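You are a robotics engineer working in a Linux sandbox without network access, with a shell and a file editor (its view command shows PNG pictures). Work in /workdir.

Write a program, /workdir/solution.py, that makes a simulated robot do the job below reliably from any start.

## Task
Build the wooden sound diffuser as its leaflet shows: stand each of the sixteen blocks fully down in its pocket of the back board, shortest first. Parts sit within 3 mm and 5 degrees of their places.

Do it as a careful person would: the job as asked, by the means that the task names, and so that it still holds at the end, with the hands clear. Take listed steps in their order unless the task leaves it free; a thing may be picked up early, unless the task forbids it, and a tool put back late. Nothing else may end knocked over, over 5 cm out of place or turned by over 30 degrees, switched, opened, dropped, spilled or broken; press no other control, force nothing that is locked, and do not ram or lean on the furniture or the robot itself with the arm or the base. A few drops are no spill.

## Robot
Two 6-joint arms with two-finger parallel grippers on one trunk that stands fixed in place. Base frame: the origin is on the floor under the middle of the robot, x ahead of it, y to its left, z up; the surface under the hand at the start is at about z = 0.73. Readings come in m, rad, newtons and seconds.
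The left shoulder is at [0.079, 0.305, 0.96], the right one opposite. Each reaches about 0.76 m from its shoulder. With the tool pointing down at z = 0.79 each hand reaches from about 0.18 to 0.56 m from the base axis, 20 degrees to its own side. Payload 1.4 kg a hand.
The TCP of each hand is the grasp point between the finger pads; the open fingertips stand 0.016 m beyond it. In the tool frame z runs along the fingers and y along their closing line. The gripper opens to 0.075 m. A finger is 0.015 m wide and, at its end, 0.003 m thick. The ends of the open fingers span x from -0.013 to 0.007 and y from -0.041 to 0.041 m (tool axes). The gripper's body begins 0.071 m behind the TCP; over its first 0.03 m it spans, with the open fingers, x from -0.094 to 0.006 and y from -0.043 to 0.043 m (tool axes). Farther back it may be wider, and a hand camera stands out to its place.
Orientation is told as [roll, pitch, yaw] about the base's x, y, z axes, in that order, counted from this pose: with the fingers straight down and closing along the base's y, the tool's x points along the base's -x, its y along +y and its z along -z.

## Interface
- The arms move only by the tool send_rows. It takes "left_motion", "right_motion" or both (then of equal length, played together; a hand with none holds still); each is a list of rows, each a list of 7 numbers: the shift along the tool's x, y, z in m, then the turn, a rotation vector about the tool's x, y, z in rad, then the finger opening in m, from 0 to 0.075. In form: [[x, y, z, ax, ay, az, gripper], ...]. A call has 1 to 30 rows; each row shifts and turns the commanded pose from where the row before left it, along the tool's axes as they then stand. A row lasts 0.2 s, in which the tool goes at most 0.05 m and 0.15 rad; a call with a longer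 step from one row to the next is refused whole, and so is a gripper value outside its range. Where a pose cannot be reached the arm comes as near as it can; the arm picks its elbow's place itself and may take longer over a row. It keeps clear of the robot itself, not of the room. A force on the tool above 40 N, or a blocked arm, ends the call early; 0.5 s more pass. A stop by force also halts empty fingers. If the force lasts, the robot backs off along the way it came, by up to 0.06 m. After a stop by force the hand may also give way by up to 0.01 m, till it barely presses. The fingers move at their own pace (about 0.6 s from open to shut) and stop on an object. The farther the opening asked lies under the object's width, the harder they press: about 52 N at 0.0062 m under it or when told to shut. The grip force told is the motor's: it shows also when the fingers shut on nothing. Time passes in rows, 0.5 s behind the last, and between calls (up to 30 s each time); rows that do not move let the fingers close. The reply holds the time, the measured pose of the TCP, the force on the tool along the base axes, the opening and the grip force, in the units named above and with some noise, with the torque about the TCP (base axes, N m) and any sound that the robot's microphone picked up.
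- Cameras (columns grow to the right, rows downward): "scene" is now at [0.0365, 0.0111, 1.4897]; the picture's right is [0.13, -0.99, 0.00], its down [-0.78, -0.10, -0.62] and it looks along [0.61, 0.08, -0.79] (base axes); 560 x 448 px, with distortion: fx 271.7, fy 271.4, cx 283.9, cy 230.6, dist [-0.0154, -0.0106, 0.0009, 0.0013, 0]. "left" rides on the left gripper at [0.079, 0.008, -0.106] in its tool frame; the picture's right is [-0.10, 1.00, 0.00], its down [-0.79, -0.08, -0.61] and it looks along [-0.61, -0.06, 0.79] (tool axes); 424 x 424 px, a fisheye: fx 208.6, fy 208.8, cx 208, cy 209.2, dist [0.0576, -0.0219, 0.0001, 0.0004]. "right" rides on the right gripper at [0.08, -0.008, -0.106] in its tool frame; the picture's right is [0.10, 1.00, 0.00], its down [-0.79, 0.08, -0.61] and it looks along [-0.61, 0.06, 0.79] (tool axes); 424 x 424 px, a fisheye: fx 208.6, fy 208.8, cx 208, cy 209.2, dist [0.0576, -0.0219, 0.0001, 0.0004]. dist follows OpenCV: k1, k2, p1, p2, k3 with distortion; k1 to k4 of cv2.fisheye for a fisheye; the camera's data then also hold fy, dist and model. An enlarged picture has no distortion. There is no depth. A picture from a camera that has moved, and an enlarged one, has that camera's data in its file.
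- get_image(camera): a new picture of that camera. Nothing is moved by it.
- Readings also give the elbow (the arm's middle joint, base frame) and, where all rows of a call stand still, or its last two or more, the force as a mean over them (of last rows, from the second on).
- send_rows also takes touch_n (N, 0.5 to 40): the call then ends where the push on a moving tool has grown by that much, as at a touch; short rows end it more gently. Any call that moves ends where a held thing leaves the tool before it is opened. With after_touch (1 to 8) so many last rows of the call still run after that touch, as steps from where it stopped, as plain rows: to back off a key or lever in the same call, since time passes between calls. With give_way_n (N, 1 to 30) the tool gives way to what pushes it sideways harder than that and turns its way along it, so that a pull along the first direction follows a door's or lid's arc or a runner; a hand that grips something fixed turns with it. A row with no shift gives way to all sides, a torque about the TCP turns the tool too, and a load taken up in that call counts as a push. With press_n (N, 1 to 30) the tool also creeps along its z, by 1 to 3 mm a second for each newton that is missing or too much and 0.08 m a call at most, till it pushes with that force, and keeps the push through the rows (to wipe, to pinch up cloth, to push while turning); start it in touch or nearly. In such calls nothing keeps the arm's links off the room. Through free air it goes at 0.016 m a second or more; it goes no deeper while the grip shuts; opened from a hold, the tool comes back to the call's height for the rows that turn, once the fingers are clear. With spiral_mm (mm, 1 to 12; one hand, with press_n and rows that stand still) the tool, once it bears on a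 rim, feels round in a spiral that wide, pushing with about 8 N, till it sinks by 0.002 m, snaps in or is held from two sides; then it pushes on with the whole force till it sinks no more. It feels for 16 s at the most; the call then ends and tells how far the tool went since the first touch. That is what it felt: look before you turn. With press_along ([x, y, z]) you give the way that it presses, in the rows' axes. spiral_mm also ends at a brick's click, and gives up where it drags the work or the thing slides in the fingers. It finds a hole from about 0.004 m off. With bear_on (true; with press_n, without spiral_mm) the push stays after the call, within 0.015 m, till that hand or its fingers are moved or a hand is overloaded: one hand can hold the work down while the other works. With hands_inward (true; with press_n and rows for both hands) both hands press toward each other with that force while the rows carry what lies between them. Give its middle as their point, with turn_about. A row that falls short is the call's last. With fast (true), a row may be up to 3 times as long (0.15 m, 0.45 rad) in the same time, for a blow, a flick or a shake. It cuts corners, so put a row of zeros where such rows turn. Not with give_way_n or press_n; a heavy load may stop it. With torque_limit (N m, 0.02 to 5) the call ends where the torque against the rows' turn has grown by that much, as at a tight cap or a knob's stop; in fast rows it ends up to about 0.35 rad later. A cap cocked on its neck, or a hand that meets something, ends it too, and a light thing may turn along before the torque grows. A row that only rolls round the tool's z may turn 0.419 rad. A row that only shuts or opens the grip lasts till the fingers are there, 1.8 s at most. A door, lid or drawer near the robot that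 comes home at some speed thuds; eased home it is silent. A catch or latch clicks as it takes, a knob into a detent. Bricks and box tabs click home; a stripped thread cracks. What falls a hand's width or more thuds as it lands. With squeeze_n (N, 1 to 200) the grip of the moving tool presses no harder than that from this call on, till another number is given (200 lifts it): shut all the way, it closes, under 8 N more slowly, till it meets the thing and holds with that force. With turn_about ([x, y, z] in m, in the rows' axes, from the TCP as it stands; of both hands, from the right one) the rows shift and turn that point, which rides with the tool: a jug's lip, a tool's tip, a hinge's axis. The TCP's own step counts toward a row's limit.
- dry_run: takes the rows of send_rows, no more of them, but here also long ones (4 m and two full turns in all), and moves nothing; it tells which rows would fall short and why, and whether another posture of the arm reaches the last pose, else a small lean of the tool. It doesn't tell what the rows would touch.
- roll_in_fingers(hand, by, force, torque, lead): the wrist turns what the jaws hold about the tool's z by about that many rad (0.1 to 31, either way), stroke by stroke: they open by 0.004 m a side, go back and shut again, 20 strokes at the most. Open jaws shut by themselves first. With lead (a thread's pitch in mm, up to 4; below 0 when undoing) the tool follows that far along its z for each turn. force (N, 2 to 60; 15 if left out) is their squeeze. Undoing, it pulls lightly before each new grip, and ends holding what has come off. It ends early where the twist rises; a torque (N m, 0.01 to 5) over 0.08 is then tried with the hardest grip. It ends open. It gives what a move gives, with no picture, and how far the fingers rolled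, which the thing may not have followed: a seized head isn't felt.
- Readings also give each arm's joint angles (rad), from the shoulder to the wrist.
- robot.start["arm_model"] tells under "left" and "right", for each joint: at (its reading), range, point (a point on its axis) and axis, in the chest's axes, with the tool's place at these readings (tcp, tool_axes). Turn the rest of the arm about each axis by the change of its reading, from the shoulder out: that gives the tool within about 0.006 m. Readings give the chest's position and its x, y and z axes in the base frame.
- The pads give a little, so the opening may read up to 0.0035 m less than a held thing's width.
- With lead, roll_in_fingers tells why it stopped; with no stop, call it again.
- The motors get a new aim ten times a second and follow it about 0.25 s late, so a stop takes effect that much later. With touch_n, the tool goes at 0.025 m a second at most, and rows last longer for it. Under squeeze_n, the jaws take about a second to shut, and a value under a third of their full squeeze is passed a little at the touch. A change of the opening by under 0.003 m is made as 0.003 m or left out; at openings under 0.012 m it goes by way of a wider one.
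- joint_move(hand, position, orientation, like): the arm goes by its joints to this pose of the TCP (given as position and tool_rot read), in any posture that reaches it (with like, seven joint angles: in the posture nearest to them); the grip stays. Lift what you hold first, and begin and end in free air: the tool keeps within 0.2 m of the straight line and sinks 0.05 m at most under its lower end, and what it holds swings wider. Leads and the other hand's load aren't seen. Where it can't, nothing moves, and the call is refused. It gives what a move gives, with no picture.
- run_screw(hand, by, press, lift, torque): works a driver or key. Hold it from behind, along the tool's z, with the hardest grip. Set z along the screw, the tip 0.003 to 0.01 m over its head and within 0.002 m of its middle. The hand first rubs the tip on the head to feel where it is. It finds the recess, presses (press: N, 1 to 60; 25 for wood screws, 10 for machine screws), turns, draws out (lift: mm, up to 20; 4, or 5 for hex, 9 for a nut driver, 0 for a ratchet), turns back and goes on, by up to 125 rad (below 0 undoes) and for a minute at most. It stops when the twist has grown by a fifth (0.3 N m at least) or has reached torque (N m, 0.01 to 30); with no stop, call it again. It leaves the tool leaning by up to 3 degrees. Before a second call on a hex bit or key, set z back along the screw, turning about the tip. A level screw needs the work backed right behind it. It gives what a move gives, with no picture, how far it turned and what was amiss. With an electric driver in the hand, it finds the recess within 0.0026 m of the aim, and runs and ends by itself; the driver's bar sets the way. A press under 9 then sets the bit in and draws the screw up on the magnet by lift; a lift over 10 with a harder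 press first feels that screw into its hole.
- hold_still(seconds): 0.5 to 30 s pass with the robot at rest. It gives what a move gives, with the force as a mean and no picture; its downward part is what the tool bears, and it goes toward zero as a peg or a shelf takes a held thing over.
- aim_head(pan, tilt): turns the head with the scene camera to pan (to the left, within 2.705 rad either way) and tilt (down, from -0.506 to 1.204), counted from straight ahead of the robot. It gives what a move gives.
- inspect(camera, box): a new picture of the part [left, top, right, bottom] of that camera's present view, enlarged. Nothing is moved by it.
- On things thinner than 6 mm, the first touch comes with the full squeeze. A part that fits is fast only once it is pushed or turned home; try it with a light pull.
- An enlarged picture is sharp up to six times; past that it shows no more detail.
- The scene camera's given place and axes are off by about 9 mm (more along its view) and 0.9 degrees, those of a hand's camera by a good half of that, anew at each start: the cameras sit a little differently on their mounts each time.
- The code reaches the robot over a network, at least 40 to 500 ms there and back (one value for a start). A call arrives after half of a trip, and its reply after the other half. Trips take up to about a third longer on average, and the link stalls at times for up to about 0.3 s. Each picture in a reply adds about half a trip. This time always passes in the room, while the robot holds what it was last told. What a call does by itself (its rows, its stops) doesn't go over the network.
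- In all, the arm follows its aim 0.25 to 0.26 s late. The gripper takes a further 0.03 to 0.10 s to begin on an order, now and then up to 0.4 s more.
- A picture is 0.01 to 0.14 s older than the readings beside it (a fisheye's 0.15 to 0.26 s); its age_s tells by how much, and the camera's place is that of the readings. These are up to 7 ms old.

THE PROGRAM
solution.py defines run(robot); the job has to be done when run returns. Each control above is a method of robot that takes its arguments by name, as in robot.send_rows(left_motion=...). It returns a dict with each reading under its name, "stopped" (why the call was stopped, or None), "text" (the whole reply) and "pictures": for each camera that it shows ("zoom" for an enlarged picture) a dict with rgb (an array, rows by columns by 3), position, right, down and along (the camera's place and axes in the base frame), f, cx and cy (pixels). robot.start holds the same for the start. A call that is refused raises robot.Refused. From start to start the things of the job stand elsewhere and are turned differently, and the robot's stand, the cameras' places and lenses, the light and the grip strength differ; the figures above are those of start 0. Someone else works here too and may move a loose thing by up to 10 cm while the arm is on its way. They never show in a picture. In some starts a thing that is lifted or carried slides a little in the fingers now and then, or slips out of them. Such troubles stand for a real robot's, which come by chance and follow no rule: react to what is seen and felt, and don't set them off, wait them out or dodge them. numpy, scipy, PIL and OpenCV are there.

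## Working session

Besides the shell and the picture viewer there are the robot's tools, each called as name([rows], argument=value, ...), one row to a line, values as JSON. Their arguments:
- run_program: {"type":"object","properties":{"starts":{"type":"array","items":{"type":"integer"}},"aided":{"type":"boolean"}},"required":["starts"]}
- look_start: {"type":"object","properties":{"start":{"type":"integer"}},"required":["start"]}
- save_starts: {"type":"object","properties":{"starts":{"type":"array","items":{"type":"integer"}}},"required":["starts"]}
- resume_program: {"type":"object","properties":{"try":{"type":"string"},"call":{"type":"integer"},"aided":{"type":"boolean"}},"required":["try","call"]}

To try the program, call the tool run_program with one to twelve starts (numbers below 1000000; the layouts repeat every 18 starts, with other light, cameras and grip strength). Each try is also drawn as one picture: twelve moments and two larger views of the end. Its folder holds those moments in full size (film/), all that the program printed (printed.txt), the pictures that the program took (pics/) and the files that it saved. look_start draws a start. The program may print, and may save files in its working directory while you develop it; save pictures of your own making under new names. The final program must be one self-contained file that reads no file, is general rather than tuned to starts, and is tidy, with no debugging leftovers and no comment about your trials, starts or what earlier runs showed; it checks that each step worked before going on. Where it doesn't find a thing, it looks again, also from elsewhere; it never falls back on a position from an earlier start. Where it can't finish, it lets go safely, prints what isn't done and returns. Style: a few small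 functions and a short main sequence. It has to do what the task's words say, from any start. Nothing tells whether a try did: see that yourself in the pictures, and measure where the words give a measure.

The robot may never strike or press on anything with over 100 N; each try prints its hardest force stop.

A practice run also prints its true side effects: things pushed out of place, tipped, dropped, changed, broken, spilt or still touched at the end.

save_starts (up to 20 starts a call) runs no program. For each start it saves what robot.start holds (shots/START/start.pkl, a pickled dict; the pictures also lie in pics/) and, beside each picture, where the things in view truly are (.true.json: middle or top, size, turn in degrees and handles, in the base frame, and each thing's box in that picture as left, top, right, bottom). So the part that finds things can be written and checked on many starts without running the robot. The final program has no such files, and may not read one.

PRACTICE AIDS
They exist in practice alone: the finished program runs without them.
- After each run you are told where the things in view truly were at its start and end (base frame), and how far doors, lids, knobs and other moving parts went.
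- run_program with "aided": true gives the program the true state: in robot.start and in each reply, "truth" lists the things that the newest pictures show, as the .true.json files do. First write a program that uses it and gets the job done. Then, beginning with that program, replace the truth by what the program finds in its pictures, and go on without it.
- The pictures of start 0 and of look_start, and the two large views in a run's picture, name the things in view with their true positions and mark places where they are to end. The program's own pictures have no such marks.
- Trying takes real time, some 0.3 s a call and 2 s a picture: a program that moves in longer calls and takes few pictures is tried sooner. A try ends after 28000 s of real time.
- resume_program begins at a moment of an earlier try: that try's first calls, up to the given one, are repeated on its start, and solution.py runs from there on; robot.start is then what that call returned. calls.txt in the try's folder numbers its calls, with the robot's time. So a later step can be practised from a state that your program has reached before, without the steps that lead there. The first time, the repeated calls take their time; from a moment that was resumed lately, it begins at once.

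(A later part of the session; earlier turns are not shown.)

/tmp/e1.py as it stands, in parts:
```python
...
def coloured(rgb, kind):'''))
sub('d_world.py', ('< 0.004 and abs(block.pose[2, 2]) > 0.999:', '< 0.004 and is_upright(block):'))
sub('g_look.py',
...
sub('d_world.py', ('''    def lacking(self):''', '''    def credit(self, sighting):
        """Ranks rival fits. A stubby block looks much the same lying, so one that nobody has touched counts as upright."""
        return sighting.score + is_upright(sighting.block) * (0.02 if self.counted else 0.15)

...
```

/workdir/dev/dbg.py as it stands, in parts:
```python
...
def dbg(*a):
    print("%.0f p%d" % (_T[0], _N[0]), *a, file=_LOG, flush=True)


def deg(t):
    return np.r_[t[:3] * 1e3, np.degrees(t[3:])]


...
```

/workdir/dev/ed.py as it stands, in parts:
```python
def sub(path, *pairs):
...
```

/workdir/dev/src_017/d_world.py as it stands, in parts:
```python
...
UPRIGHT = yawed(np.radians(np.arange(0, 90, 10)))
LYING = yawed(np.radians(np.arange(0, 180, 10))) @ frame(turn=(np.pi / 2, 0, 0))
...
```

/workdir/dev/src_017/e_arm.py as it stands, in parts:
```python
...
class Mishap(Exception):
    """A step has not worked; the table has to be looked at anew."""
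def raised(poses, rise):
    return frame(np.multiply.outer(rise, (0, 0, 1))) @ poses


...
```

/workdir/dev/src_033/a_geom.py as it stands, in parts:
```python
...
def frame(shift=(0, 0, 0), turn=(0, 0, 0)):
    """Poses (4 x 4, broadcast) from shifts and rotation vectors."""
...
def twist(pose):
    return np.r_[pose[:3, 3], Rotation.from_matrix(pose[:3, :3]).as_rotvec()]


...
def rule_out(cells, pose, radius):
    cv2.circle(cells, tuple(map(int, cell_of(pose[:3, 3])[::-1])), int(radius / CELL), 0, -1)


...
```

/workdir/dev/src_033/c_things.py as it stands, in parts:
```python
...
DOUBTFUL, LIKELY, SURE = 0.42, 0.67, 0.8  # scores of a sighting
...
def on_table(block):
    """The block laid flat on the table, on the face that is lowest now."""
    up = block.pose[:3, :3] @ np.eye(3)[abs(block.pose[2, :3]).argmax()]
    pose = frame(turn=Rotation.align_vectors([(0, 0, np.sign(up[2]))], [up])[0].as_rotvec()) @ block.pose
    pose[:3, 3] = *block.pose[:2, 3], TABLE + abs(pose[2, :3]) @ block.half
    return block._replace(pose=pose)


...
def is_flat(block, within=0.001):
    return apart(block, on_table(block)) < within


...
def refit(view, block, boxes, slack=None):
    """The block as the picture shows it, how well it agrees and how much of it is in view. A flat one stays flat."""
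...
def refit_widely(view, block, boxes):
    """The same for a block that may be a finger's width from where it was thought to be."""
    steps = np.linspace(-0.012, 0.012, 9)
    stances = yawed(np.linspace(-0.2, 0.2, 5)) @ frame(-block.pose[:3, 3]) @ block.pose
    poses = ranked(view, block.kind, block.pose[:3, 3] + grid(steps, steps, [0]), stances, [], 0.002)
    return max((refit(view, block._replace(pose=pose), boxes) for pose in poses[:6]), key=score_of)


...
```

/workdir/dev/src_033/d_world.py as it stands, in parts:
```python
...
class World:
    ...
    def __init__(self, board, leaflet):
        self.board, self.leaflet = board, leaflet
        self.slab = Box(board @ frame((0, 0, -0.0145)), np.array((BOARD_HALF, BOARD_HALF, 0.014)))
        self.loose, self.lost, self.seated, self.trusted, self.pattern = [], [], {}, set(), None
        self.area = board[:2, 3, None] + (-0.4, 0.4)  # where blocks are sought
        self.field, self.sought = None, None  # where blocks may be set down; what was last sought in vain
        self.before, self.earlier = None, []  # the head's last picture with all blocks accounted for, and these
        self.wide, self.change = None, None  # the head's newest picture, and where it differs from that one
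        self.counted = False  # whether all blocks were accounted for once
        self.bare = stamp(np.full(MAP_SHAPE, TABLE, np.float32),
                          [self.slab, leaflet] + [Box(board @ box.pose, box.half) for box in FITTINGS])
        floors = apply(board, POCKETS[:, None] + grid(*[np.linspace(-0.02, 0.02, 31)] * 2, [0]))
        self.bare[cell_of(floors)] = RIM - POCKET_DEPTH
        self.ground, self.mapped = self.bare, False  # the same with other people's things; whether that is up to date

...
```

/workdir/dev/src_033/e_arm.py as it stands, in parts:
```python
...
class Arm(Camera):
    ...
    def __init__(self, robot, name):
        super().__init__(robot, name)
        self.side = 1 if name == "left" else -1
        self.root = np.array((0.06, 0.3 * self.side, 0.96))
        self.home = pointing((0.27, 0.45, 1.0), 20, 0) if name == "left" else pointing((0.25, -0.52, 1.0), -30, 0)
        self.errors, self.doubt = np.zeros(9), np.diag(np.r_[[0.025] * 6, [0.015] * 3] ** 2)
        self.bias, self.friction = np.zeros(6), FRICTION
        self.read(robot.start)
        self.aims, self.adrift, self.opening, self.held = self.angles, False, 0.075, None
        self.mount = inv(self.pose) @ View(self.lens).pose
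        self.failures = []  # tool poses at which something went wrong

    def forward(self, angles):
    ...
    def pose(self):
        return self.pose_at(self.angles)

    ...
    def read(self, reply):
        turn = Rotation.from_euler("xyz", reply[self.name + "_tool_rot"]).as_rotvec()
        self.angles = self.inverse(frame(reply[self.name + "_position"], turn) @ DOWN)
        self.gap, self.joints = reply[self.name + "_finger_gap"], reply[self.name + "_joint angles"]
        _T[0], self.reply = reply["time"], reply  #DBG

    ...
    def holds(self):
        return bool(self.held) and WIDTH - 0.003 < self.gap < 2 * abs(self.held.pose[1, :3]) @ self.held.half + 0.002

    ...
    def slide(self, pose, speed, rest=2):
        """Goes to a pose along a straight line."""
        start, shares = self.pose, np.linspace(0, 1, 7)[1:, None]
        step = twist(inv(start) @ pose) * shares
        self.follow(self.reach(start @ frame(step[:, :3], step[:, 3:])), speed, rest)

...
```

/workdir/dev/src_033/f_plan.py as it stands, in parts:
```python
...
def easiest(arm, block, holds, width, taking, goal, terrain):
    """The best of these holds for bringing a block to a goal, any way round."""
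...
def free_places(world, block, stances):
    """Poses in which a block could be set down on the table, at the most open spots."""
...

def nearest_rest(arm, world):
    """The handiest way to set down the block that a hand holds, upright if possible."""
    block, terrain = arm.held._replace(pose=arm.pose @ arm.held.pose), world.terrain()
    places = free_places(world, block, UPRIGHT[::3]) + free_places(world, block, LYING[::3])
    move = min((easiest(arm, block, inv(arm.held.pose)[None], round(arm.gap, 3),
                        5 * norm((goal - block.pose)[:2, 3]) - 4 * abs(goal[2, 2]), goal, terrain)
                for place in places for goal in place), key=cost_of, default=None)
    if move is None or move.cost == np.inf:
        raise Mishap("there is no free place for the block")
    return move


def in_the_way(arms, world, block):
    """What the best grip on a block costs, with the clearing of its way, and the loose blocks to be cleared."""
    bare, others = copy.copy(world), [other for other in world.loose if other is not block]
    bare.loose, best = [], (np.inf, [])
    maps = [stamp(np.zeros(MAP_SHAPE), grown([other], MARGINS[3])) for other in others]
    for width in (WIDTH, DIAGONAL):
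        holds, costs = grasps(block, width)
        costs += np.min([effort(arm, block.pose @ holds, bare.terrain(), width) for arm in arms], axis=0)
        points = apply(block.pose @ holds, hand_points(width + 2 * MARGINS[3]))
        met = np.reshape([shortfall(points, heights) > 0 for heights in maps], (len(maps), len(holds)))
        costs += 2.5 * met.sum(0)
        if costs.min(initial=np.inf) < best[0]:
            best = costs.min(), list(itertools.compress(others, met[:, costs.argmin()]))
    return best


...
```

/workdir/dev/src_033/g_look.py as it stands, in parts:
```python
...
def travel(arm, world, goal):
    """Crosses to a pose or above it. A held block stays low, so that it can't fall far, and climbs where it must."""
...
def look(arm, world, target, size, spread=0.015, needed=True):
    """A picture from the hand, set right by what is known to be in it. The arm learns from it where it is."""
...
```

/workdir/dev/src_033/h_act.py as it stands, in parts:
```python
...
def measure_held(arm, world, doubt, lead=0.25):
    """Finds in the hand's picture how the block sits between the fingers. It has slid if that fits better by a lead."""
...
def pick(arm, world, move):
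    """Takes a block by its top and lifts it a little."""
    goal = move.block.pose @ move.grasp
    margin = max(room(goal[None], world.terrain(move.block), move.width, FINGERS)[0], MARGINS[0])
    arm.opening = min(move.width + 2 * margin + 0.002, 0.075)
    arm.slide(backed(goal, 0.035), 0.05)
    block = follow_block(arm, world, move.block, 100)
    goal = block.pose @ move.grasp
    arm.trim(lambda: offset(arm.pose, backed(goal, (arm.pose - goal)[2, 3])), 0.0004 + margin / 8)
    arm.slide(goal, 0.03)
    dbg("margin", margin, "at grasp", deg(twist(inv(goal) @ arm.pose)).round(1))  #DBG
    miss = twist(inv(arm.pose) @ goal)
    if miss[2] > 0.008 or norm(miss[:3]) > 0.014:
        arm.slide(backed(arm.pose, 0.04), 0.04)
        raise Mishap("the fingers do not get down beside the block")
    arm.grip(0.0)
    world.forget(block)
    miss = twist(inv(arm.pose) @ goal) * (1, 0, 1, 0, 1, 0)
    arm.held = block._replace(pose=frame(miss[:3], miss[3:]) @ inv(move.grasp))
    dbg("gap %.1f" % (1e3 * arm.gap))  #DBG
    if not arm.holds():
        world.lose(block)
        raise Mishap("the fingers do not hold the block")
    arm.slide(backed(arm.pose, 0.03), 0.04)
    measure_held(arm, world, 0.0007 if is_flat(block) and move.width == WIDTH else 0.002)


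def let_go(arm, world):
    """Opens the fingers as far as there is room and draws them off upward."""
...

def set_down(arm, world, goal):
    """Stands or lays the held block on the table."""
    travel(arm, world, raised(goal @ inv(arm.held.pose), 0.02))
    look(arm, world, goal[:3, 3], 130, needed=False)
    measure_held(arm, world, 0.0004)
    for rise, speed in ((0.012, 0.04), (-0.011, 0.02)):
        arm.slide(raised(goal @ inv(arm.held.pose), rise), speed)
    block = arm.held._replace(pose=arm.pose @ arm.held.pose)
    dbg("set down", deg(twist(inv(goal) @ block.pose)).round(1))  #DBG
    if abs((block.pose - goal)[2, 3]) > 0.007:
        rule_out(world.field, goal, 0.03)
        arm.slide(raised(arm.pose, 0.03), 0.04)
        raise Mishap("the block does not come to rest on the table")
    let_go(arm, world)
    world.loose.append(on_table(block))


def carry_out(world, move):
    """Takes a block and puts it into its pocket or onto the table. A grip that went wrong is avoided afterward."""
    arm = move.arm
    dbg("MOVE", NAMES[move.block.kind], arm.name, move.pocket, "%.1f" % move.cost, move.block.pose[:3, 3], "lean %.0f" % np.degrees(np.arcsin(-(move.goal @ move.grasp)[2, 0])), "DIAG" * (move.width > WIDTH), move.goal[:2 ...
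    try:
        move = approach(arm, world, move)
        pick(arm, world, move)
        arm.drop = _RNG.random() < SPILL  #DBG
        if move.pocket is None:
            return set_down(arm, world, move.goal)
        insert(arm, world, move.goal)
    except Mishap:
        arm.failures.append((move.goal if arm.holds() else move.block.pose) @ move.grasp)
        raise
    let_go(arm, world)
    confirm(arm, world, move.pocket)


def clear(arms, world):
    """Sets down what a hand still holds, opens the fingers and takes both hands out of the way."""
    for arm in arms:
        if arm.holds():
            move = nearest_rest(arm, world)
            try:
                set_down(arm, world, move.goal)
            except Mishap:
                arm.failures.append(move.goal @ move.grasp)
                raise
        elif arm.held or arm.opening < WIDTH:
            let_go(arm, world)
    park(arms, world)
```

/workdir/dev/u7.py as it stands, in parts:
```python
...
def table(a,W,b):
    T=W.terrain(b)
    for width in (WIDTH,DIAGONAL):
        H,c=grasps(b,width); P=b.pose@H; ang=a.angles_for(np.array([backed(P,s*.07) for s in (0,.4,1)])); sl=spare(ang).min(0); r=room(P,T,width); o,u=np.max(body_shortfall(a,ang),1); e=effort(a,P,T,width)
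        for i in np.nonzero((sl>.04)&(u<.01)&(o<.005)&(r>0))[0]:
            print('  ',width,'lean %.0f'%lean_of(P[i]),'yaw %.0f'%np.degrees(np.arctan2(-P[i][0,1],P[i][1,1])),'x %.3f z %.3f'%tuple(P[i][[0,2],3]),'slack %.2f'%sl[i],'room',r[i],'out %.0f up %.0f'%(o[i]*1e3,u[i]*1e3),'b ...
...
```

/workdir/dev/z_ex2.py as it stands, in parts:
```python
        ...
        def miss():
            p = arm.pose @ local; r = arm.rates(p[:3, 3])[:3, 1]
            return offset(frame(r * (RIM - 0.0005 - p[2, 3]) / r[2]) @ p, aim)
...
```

```bash
cd /workdir/dev; cp /tmp/e1.py e1.py; python - <<'EOF'
s=open('e1.py').read()
s=s.replace('''"""Ranks rival fits. A stubby block looks much the same lying, so one that nobody has touched counts as upright."""
        return sighting.score + is_upright(sighting.block) * (0.02 if self.counted else 0.15)''','''"""Ranks rival fits. A stubby block looks much the same lying, but is unlikely to have fallen over by itself."""
        return sighting.score + is_upright(sighting.block) * (0.02 if self.upset else 0.15)''')
open('e1.py','w').write(s)
EOF
python e1.py; python - <<'EOF'
from ed import sub
sub('d_world.py', ('''        self.counted = False  # whether all blocks were accounted for once
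''','''        self.counted, self.upset = False, False  # whether all blocks were accounted for once; whether a move failed
'''))
sub('e_arm.py', ('''        self.failures = []  # tool poses at which something went wrong
''','''        self.source, self.failures = None, []  # where the held block was; tool poses at which something went wrong
'''))
sub('f_plan.py', (('def nearest_rest(', 'def in_the_way('), '''def nearest_rest(arm, world):
    """The handiest pose in which to set down the block that a hand holds: upright if possible, else where it was."""
    block, terrain = arm.held._replace(pose=arm.pose @ arm.held.pose), world.terrain()
    places = free_places(world, block, UPRIGHT[::3]) + free_places(world, block, LYING[::3])
    options = [easiest(arm, block, inv(arm.held.pose)[None], round(arm.gap, 3),
                       5 * norm((goal - block.pose)[:2, 3]) - 4 * abs(goal[2, 2]), goal, terrain)
               for place in places for goal in place]
    move = min(options, key=cost_of, default=None)
    return move.goal if move and move.cost < np.inf else arm.source


'''))
sub('h_act.py',
 ('''    arm.held = block._replace(pose=frame(miss[:3], miss[3:]) @ inv(move.grasp))
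''','''    arm.held, arm.source = block._replace(pose=frame(miss[:3], miss[3:]) @ inv(move.grasp)), block.pose
'''),
 (('def set_down(', 'def carry_out('), '''def set_down(arm, world, goal, within=0.007):
    """Lowers the held block till it rests on the table. One that does so at another height than planned is sought anew."""
    travel(arm, world, raised(goal @ inv(arm.held.pose), 0.02))
    look(arm, world, goal[:3, 3], 130, needed=False)
    measure_held(arm, world, 0.0004)
    arm.slide(raised(goal @ inv(arm.held.pose), 0.012), 0.04)
    for aim in (-0.011, -0.019, -0.027):
        arm.slide(raised(goal @ inv(arm.held.pose), aim), 0.02)
        block = arm.held._replace(pose=arm.pose @ arm.held.pose)
        height = (block.pose - goal)[2, 3]
        if height > aim + 0.004:
            break
    dbg("set down", deg(twist(inv(goal) @ block.pose)).round(1))  #DBG
    if height > within:
        rule_out(world.field, goal, 0.03)
        arm.slide(raised(arm.pose, 0.03), 0.04)
        raise Mishap("the block does not get down to the table")
    let_go(arm, world)
    if abs(height) < 0.007 and is_flat(block._replace(pose=goal)):
        world.loose.append(on_table(block))


'''),
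 ('''    except Mishap:
        arm.failures.append((move.goal if arm.holds() else move.block.pose) @ move.grasp)
        raise
''','''    except Mishap:
        arm.failures.append((move.goal if arm.holds() else move.block.pose) @ move.grasp)
        world.upset |= bool(arm.held)
        raise
'''),
 (('''            move = nearest_rest(arm, world)''','''        elif arm.held or arm.opening'''), '''            goal = nearest_rest(arm, world)
            arm.failures.append(goal @ inv(arm.held.pose))
            set_down(arm, world, goal, 0.02)
'''))
EOF
sed -n '/^def clear/,$p' ../src/h_act.py
```

```text
def clear(arms, world):
    """Sets down what a hand still holds, opens the fingers and takes both hands out of the way."""
    for arm in arms:
        if arm.holds():
            goal = nearest_rest(arm, world)
            arm.failures.append(goal @ inv(arm.held.pose))
            set_down(arm, world, goal, 0.02)
        elif arm.held or arm.opening < WIDTH:
            let_go(arm, world)
    park(arms, world)
```

```bash
cd /workdir/dev; python - <<'EOF'
from ed import sub
sub('h_act.py', ('''            arm.failures.append(goal @ inv(arm.held.pose))
            set_down(arm, world, goal, 0.02)
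''','''            try:
                set_down(arm, world, goal, 0.02)
            except Mishap:
                arm.failures.append(goal @ inv(arm.held.pose))
                raise
'''))
EOF
cat ../runs/03[13]_*/dbg.txt | grep "set down" | sed 's/.*\[//; s/\]//' | awk '{print $3}' | sort -n | tr '\n' ' '; cd ..; python dev/build.py; python dev/lint.py
```

```text
-3.7 -3.3 -2.6 -2.1 -2. -1.8 -1.5 -1.4 -1.3 -1.1 -1. -0.9 -0.8 -0.8 -0.7 -0.7 -0.7 -0.7 -0.6 -0.5 -0.4 -0.4 -0.4 -0.3 -0.2 -0.2 -0.2 -0.1 -0.1 -0.1 -0.1 0.3 0.3 0.6 0.7 0.7 1. 1.6 1.7 1.7 10.3 1697 lines
undefined set()
unused {None, 'time'}
attrs stored only {'drop'}
  keep {'camera'}
  audit {'world'}
long [43, 44, 1580]
```

```bash
cd /workdir; cat src/b_view.py; sed -n 1580p solution.py
```

```text
# ---------------------------------------------------------------- pictures

class View:
    """An enlarged picture with its camera's pose. The gains take the camera's cast out of its colours."""

    def __init__(self, picture, gains=1):
        rgb = cv2.GaussianBlur(picture["rgb"].astype(np.float32), (0, 0), 0.7)
        root = np.sqrt(rgb + 10)
        self.rgb, self.tone = rgb * np.float32(gains), 3 * root - 2 * root.mean(2, keepdims=True)
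        self.focal, self.centre = picture["f"], np.array((picture["cx"], picture["cy"]))
        axes = Rotation.from_matrix(np.column_stack([picture[key] for key in ("right", "down", "along")]))
        self.pose = frame(picture["position"], axes.as_rotvec())

    def pixels(self, points):
        seen = apply(inv(self.pose), points)
        return self.centre + self.focal * seen[..., :2] / np.maximum(seen[..., 2:], 0.01)

    def sample(self, image, pixels):
        spots = pixels.reshape(-1, 2).astype(np.float32)
        padded = np.resize(spots, (len(spots) // 512 + 1, 512, 2))
        values = cv2.remap(image, padded, None, cv2.INTER_LINEAR, borderMode=cv2.BORDER_CONSTANT)
        return values.reshape(-1, *image.shape[2:])[:len(spots)].reshape(pixels.shape[:-1] + image.shape[2:])

    def colours(self, points):
        return self.sample(self.rgb, self.pixels(points))

    def blank(self, image, boxes):
        """Clears the image where these boxes show."""
        for box in boxes:
            corners = apply(box.pose, CORNERS * (box.half + 0.002))
            if apply(inv(self.pose), corners)[:, 2].min() > 0.01:
                cv2.fillConvexPoly(image, cv2.convexHull(self.pixels(corners).clip(-9999, 9999).astype(np.int32)), 0)
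        return image

    def shows(self, points, boxes=()):
        """Which points lie in the picture and behind none of the boxes."""
        pixels = self.pixels(points)
        shown = ((pixels > 3) & (pixels < np.array(self.rgb.shape[1::-1]) - 4)).all(-1)
        for box in boxes:
            back = inv(box.pose)
            eye = apply(back, self.pose[:3, 3])
            ray = apply(back, points) - eye + 1e-9
            one, other = (-box.half - eye) / ray, (box.half - eye) / ray
            enters, leaves = np.minimum(one, other).max(-1), np.maximum(one, other).min(-1)
            shown &= (enters > leaves) | (enters > 1) | (leaves < 0)
        return shown

    def scale(self, point):
        """Pixels to a metre at that point."""
        return self.focal / norm(point - self.pose[:3, 3])

    def change(self, before):
        """How much each part of a fixed camera's picture has changed, from 0 to 1."""
        change = self.tone - before.tone
        change -= cv2.GaussianBlur(change, (0, 0), 0.035 * self.focal)
        change = norm(change, axis=2) / 3
        return np.clip(change - np.median(change), 0, 1)

    def scan(self, edges, poses, blur, weights=1.0, boxes=()):
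        """How well the picture's edges run along the model's, for each of many poses."""
        gx, gy = (cv2.Sobel(self.tone, -1, *order, scale=0.125) for order in ((1, 0), (0, 1)))
        field = np.dstack([(gx * gx - gy * gy).sum(2), (2 * gx * gy).sum(2)])
        field /= (gx * gx + gy * gy).sum(2, keepdims=True) + 0.15
        field = cv2.GaussianBlur(self.blank(field, boxes), (0, 0), blur * self.scale(poses[:, :3, 3].mean(0)))
        scores = []
        for part in np.array_split(poses, len(poses) * len(edges) // 200000 + 1):
            ends = self.pixels(apply(part, edges))
            along = (ends[:, :, 1] - ends[:, :, 0]) @ (1, 1j) + 1e-6
            scores.append(-(self.sample(field, ends.mean(2)) @ (1, 1j) * along.conj() / along).real)
        return (np.concatenate(scores) * weights).mean(1)

    def measure(self, edges, signs, reach):
        """The normal of each piece of edge, the nearest edge in the picture and its strength."""
        ends = self.pixels(edges)
        along = ends[:, 1] - ends[:, 0]
        normal = along[:, ::-1] * (-1, 1) / (norm(along, axis=1, keepdims=True) + 1e-9)
        steps = np.arange(-int(reach) - 3, int(reach) + 4)
        line = ends[:, None, 0] + np.linspace(0, 1, 7)[:, None] * along[:, None]
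        profile = self.sample(self.tone, line[:, :, None] + steps[:, None] * normal[:, None, None]).mean(1)
        slope = profile[:, 2:] - profile[:, :-2]
        strength = norm(slope, axis=2) * np.where(slope.sum(2) * signs[:, None] >= 0, 1, 0.1)
        before, middle, after, steps = strength[:, :-2], strength[:, 1:-1], strength[:, 2:], steps[2:-2]
        merit = ((middle >= before) & (middle > after)) * np.minimum(middle, 1.5 + 0.2 * middle)
        best = np.arange(len(edges)), (merit * np.exp(-1.4 * (steps / reach) ** 2)).argmax(1)
        bend = np.minimum(before + after - 2 * middle, -1e-6)
        offset = steps[best[1]] + np.clip(0.5 * (before - after) / bend, -0.5, 0.5)[best]
        return normal, ends.mean(1) + offset[:, None] * normal, merit[best]

    def fit(self, edges, pose, slack, reach, signs=0):
        """Draws the model's edges onto the picture's. Gives its pose and which of the pieces agree."""
        if not len(edges):
            return pose, np.zeros(0, bool)
        guess, middles, prior = pose, edges.mean(1), np.diag(1 / np.square(slack))
        for span in np.geomspace(max(reach * self.scale(apply(pose, middles.mean(0))), 2), 2, 5):
            normal, target, strength = self.measure(apply(pose, edges), signs + np.zeros(len(edges)), span)
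            for _ in range(3):
                to_camera = inv(self.pose) @ pose
                seen = apply(to_camera, middles)
                miss = ((target - self.pixels(apply(pose, middles))) * normal).sum(1)
                rate = np.c_[normal, -(normal * seen[:, :2]).sum(1) / seen[:, 2]] * self.focal / seen[:, 2:]
                rate = rate @ to_camera[:3, :3]
                rate = np.c_[rate, np.cross(middles, rate)]
                weight = np.minimum(strength, 1) ** 2 / ((span / 4) ** 2 + miss ** 2 / 2)
                step = np.linalg.solve(rate.T * weight @ rate + prior,
                                       rate.T @ (weight * miss) + prior @ twist(inv(pose) @ guess))
                pose = pose @ frame(step[:3], step[3:])
        return pose, (abs(miss) < 0.8 + 0.0003 * self.focal / seen[:, 2]) & (strength > 0.35)

    def locate(self, edges, poses, slack, reach, signs=0, boxes=()):
        """The pose in which a model fits best, from a coarse set of poses, and its share of agreeing edges."""
        fits = []
        for pose in poses[np.argsort(-self.scan(edges, poses, reach / 3))[:6]]:
            shown = self.shows(apply(pose, edges), boxes).all(1)
            pose, agree = self.fit(edges[shown], pose, slack, reach, (signs + np.zeros(len(edges)))[shown])
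            fits.append((pose, agree.sum() / max(len(agree), len(edges) / 2)))
        return max(fits, key=lambda fit: fit[1])

    def register(self, edges, signs, centre, spread):
        """Corrects the camera's pose by edges whose place is known, if the picture bears them out."""
        if len(edges) < 12:
            return False
        shifts = np.linspace(-spread, spread, 2 * int(spread / 0.003) + 1)
        poses = frame(centre + grid(shifts, shifts, (-spread / 2, 0, spread / 2)))
        pose, score = self.locate(edges - centre, poses, np.repeat((0.004, 0.012), 3), min(spread, 0.006), signs)
        self.score = score  #DBG
        if score > 0.4:
            self.pose = frame(centre) @ inv(pose) @ self.pose
        return score > 0.4


class Camera:
    """A camera whose pose is known as its eye."""

    def __init__(self, robot, name):
        self.robot, self.name, self.lens, self.gains = robot, name, robot.start["pictures"][name], 1

    def picture(self, target, size):
        """An enlarged picture, so many pixels to each side of a point."""
        x, y, z = apply(inv(self.eye), np.array(target))
        spread = 1 / z if self.name == "scene" else np.arctan2(np.hypot(x, y), z) / np.hypot(x, y)
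        middle = (self.lens["cx"], self.lens["cy"]) + self.lens["f"] * spread * np.array((x, y))
        full = np.array(self.lens["rgb"].shape[1::-1])
        half = size * full / full[0]
        middle = np.clip(middle, half, full - half)
        reply = self.robot.inspect(camera=self.name, box=[int(edge) for edge in np.r_[middle - half, middle + half]])
        keep(self.name, reply)  #DBG
        view = View(reply["pictures"]["zoom"], self.gains)
        view.pose = self.eye
        view.n = _N[0]  #DBG
        return view

    def boxes(self):
        return []

    def close_up(self, target):
        return self.picture(target, np.clip(0.11 * self.lens["f"] / norm(target - self.eye[:3, 3]), 48, 150))


class Head(Camera):
    def __init__(self, robot):
        super().__init__(robot, "scene")
        self.eye = None

    def aim(self, pan, tilt):
        self.robot.aim_head(pan=pan, tilt=tilt)
        self.eye = View(self.robot.get_image(camera="scene")["pictures"]["scene"]).pose


def placings(xs, ys, z, yaws):
    return (frame(grid(xs, ys, [z]))[:, None] @ yawed(yaws)).reshape(-1, 4, 4)
    """Lowers the held block till it rests on the table. One that does so at another height than planned is sought anew."""
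```

```bash
cd /workdir/dev; cat > v3.py <<'EOF'
from v2 import *
n=0;bad=0
W=None
for s,d,v,b,boxes in D:
    if d['tag']!='true': continue
    ly=on_table(b._replace(pose=frame(b.pose[:3,3]+(0.004,-0.003,0))@LYING[3]))
    f0=refit(v,ly,boxes)
    fits=[f0]+[refit_widely(v,f0.block,boxes,st) for st in (UPRIGHT,LYING)]
    best=max(fits,key=lambda f:f.score+0.15*is_upright(f.block)); n+=1
    if not is_upright(best.block) or best.score<LIKELY: bad+=1; print(s,b.kind,[round(f.score,2) for f in fits])
print(n,bad)
EOF
python v3.py
```

```text
323 0 [np.float64(0.13), np.float64(0.58), np.float64(0.71)]
72 1
```

```bash
cd /workdir/dev; python - <<'EOF'
from ed import sub
sub('h_act.py', ('"""Lowers the held block till it rests on the table. One that does so at another height than planned is sought anew."""','"""Lowers the held block till it rests on the table. If that is higher or lower than planned, it is sought anew."""'))
EOF
cd ..; python dev/build.py; python dev/lint.py; grep -n "^SPILL" solution.py; cp solution.py dev/sol_035.py; cat dev/ev; cat dev/lg
```

```text
1697 lines
undefined set()
unused {None, 'time'}
attrs stored only {'drop'}
  keep {'camera'}
  audit {'world'}
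long [43, 44]
#!/bin/bash
# ev RUNPREFIX : events worth a look
for d in /workdir/runs/$1*; do echo "== $(basename $d) rim $(grep -c RIM $d/dbg.txt) slid $(grep -c SLID $d/dbg.txt) relays $(grep -c 'MOVE.*None' $d/dbg.txt) high $(grep -c HIGH $d/dbg.txt) doubt $(grep -c doubt $d/dbg.txt)"; /workdir/dev/lg $(basename $d) | grep -E "MISHAP|LOST|DOUBT|SHORT|FOUND|RESET|confirm [0-]|DIAG${2:+|$2}" | cut -c1-120 | head -${3:-14}; done
#!/bin/bash
# lg RUN [grep -v pattern]
grep -v "${2:-XXXX}" /workdir/runs/$1/dbg.txt | sed 's/  */ /g; s/\[ /[/g; s/ \]/]/g' | cut -c1-230
```

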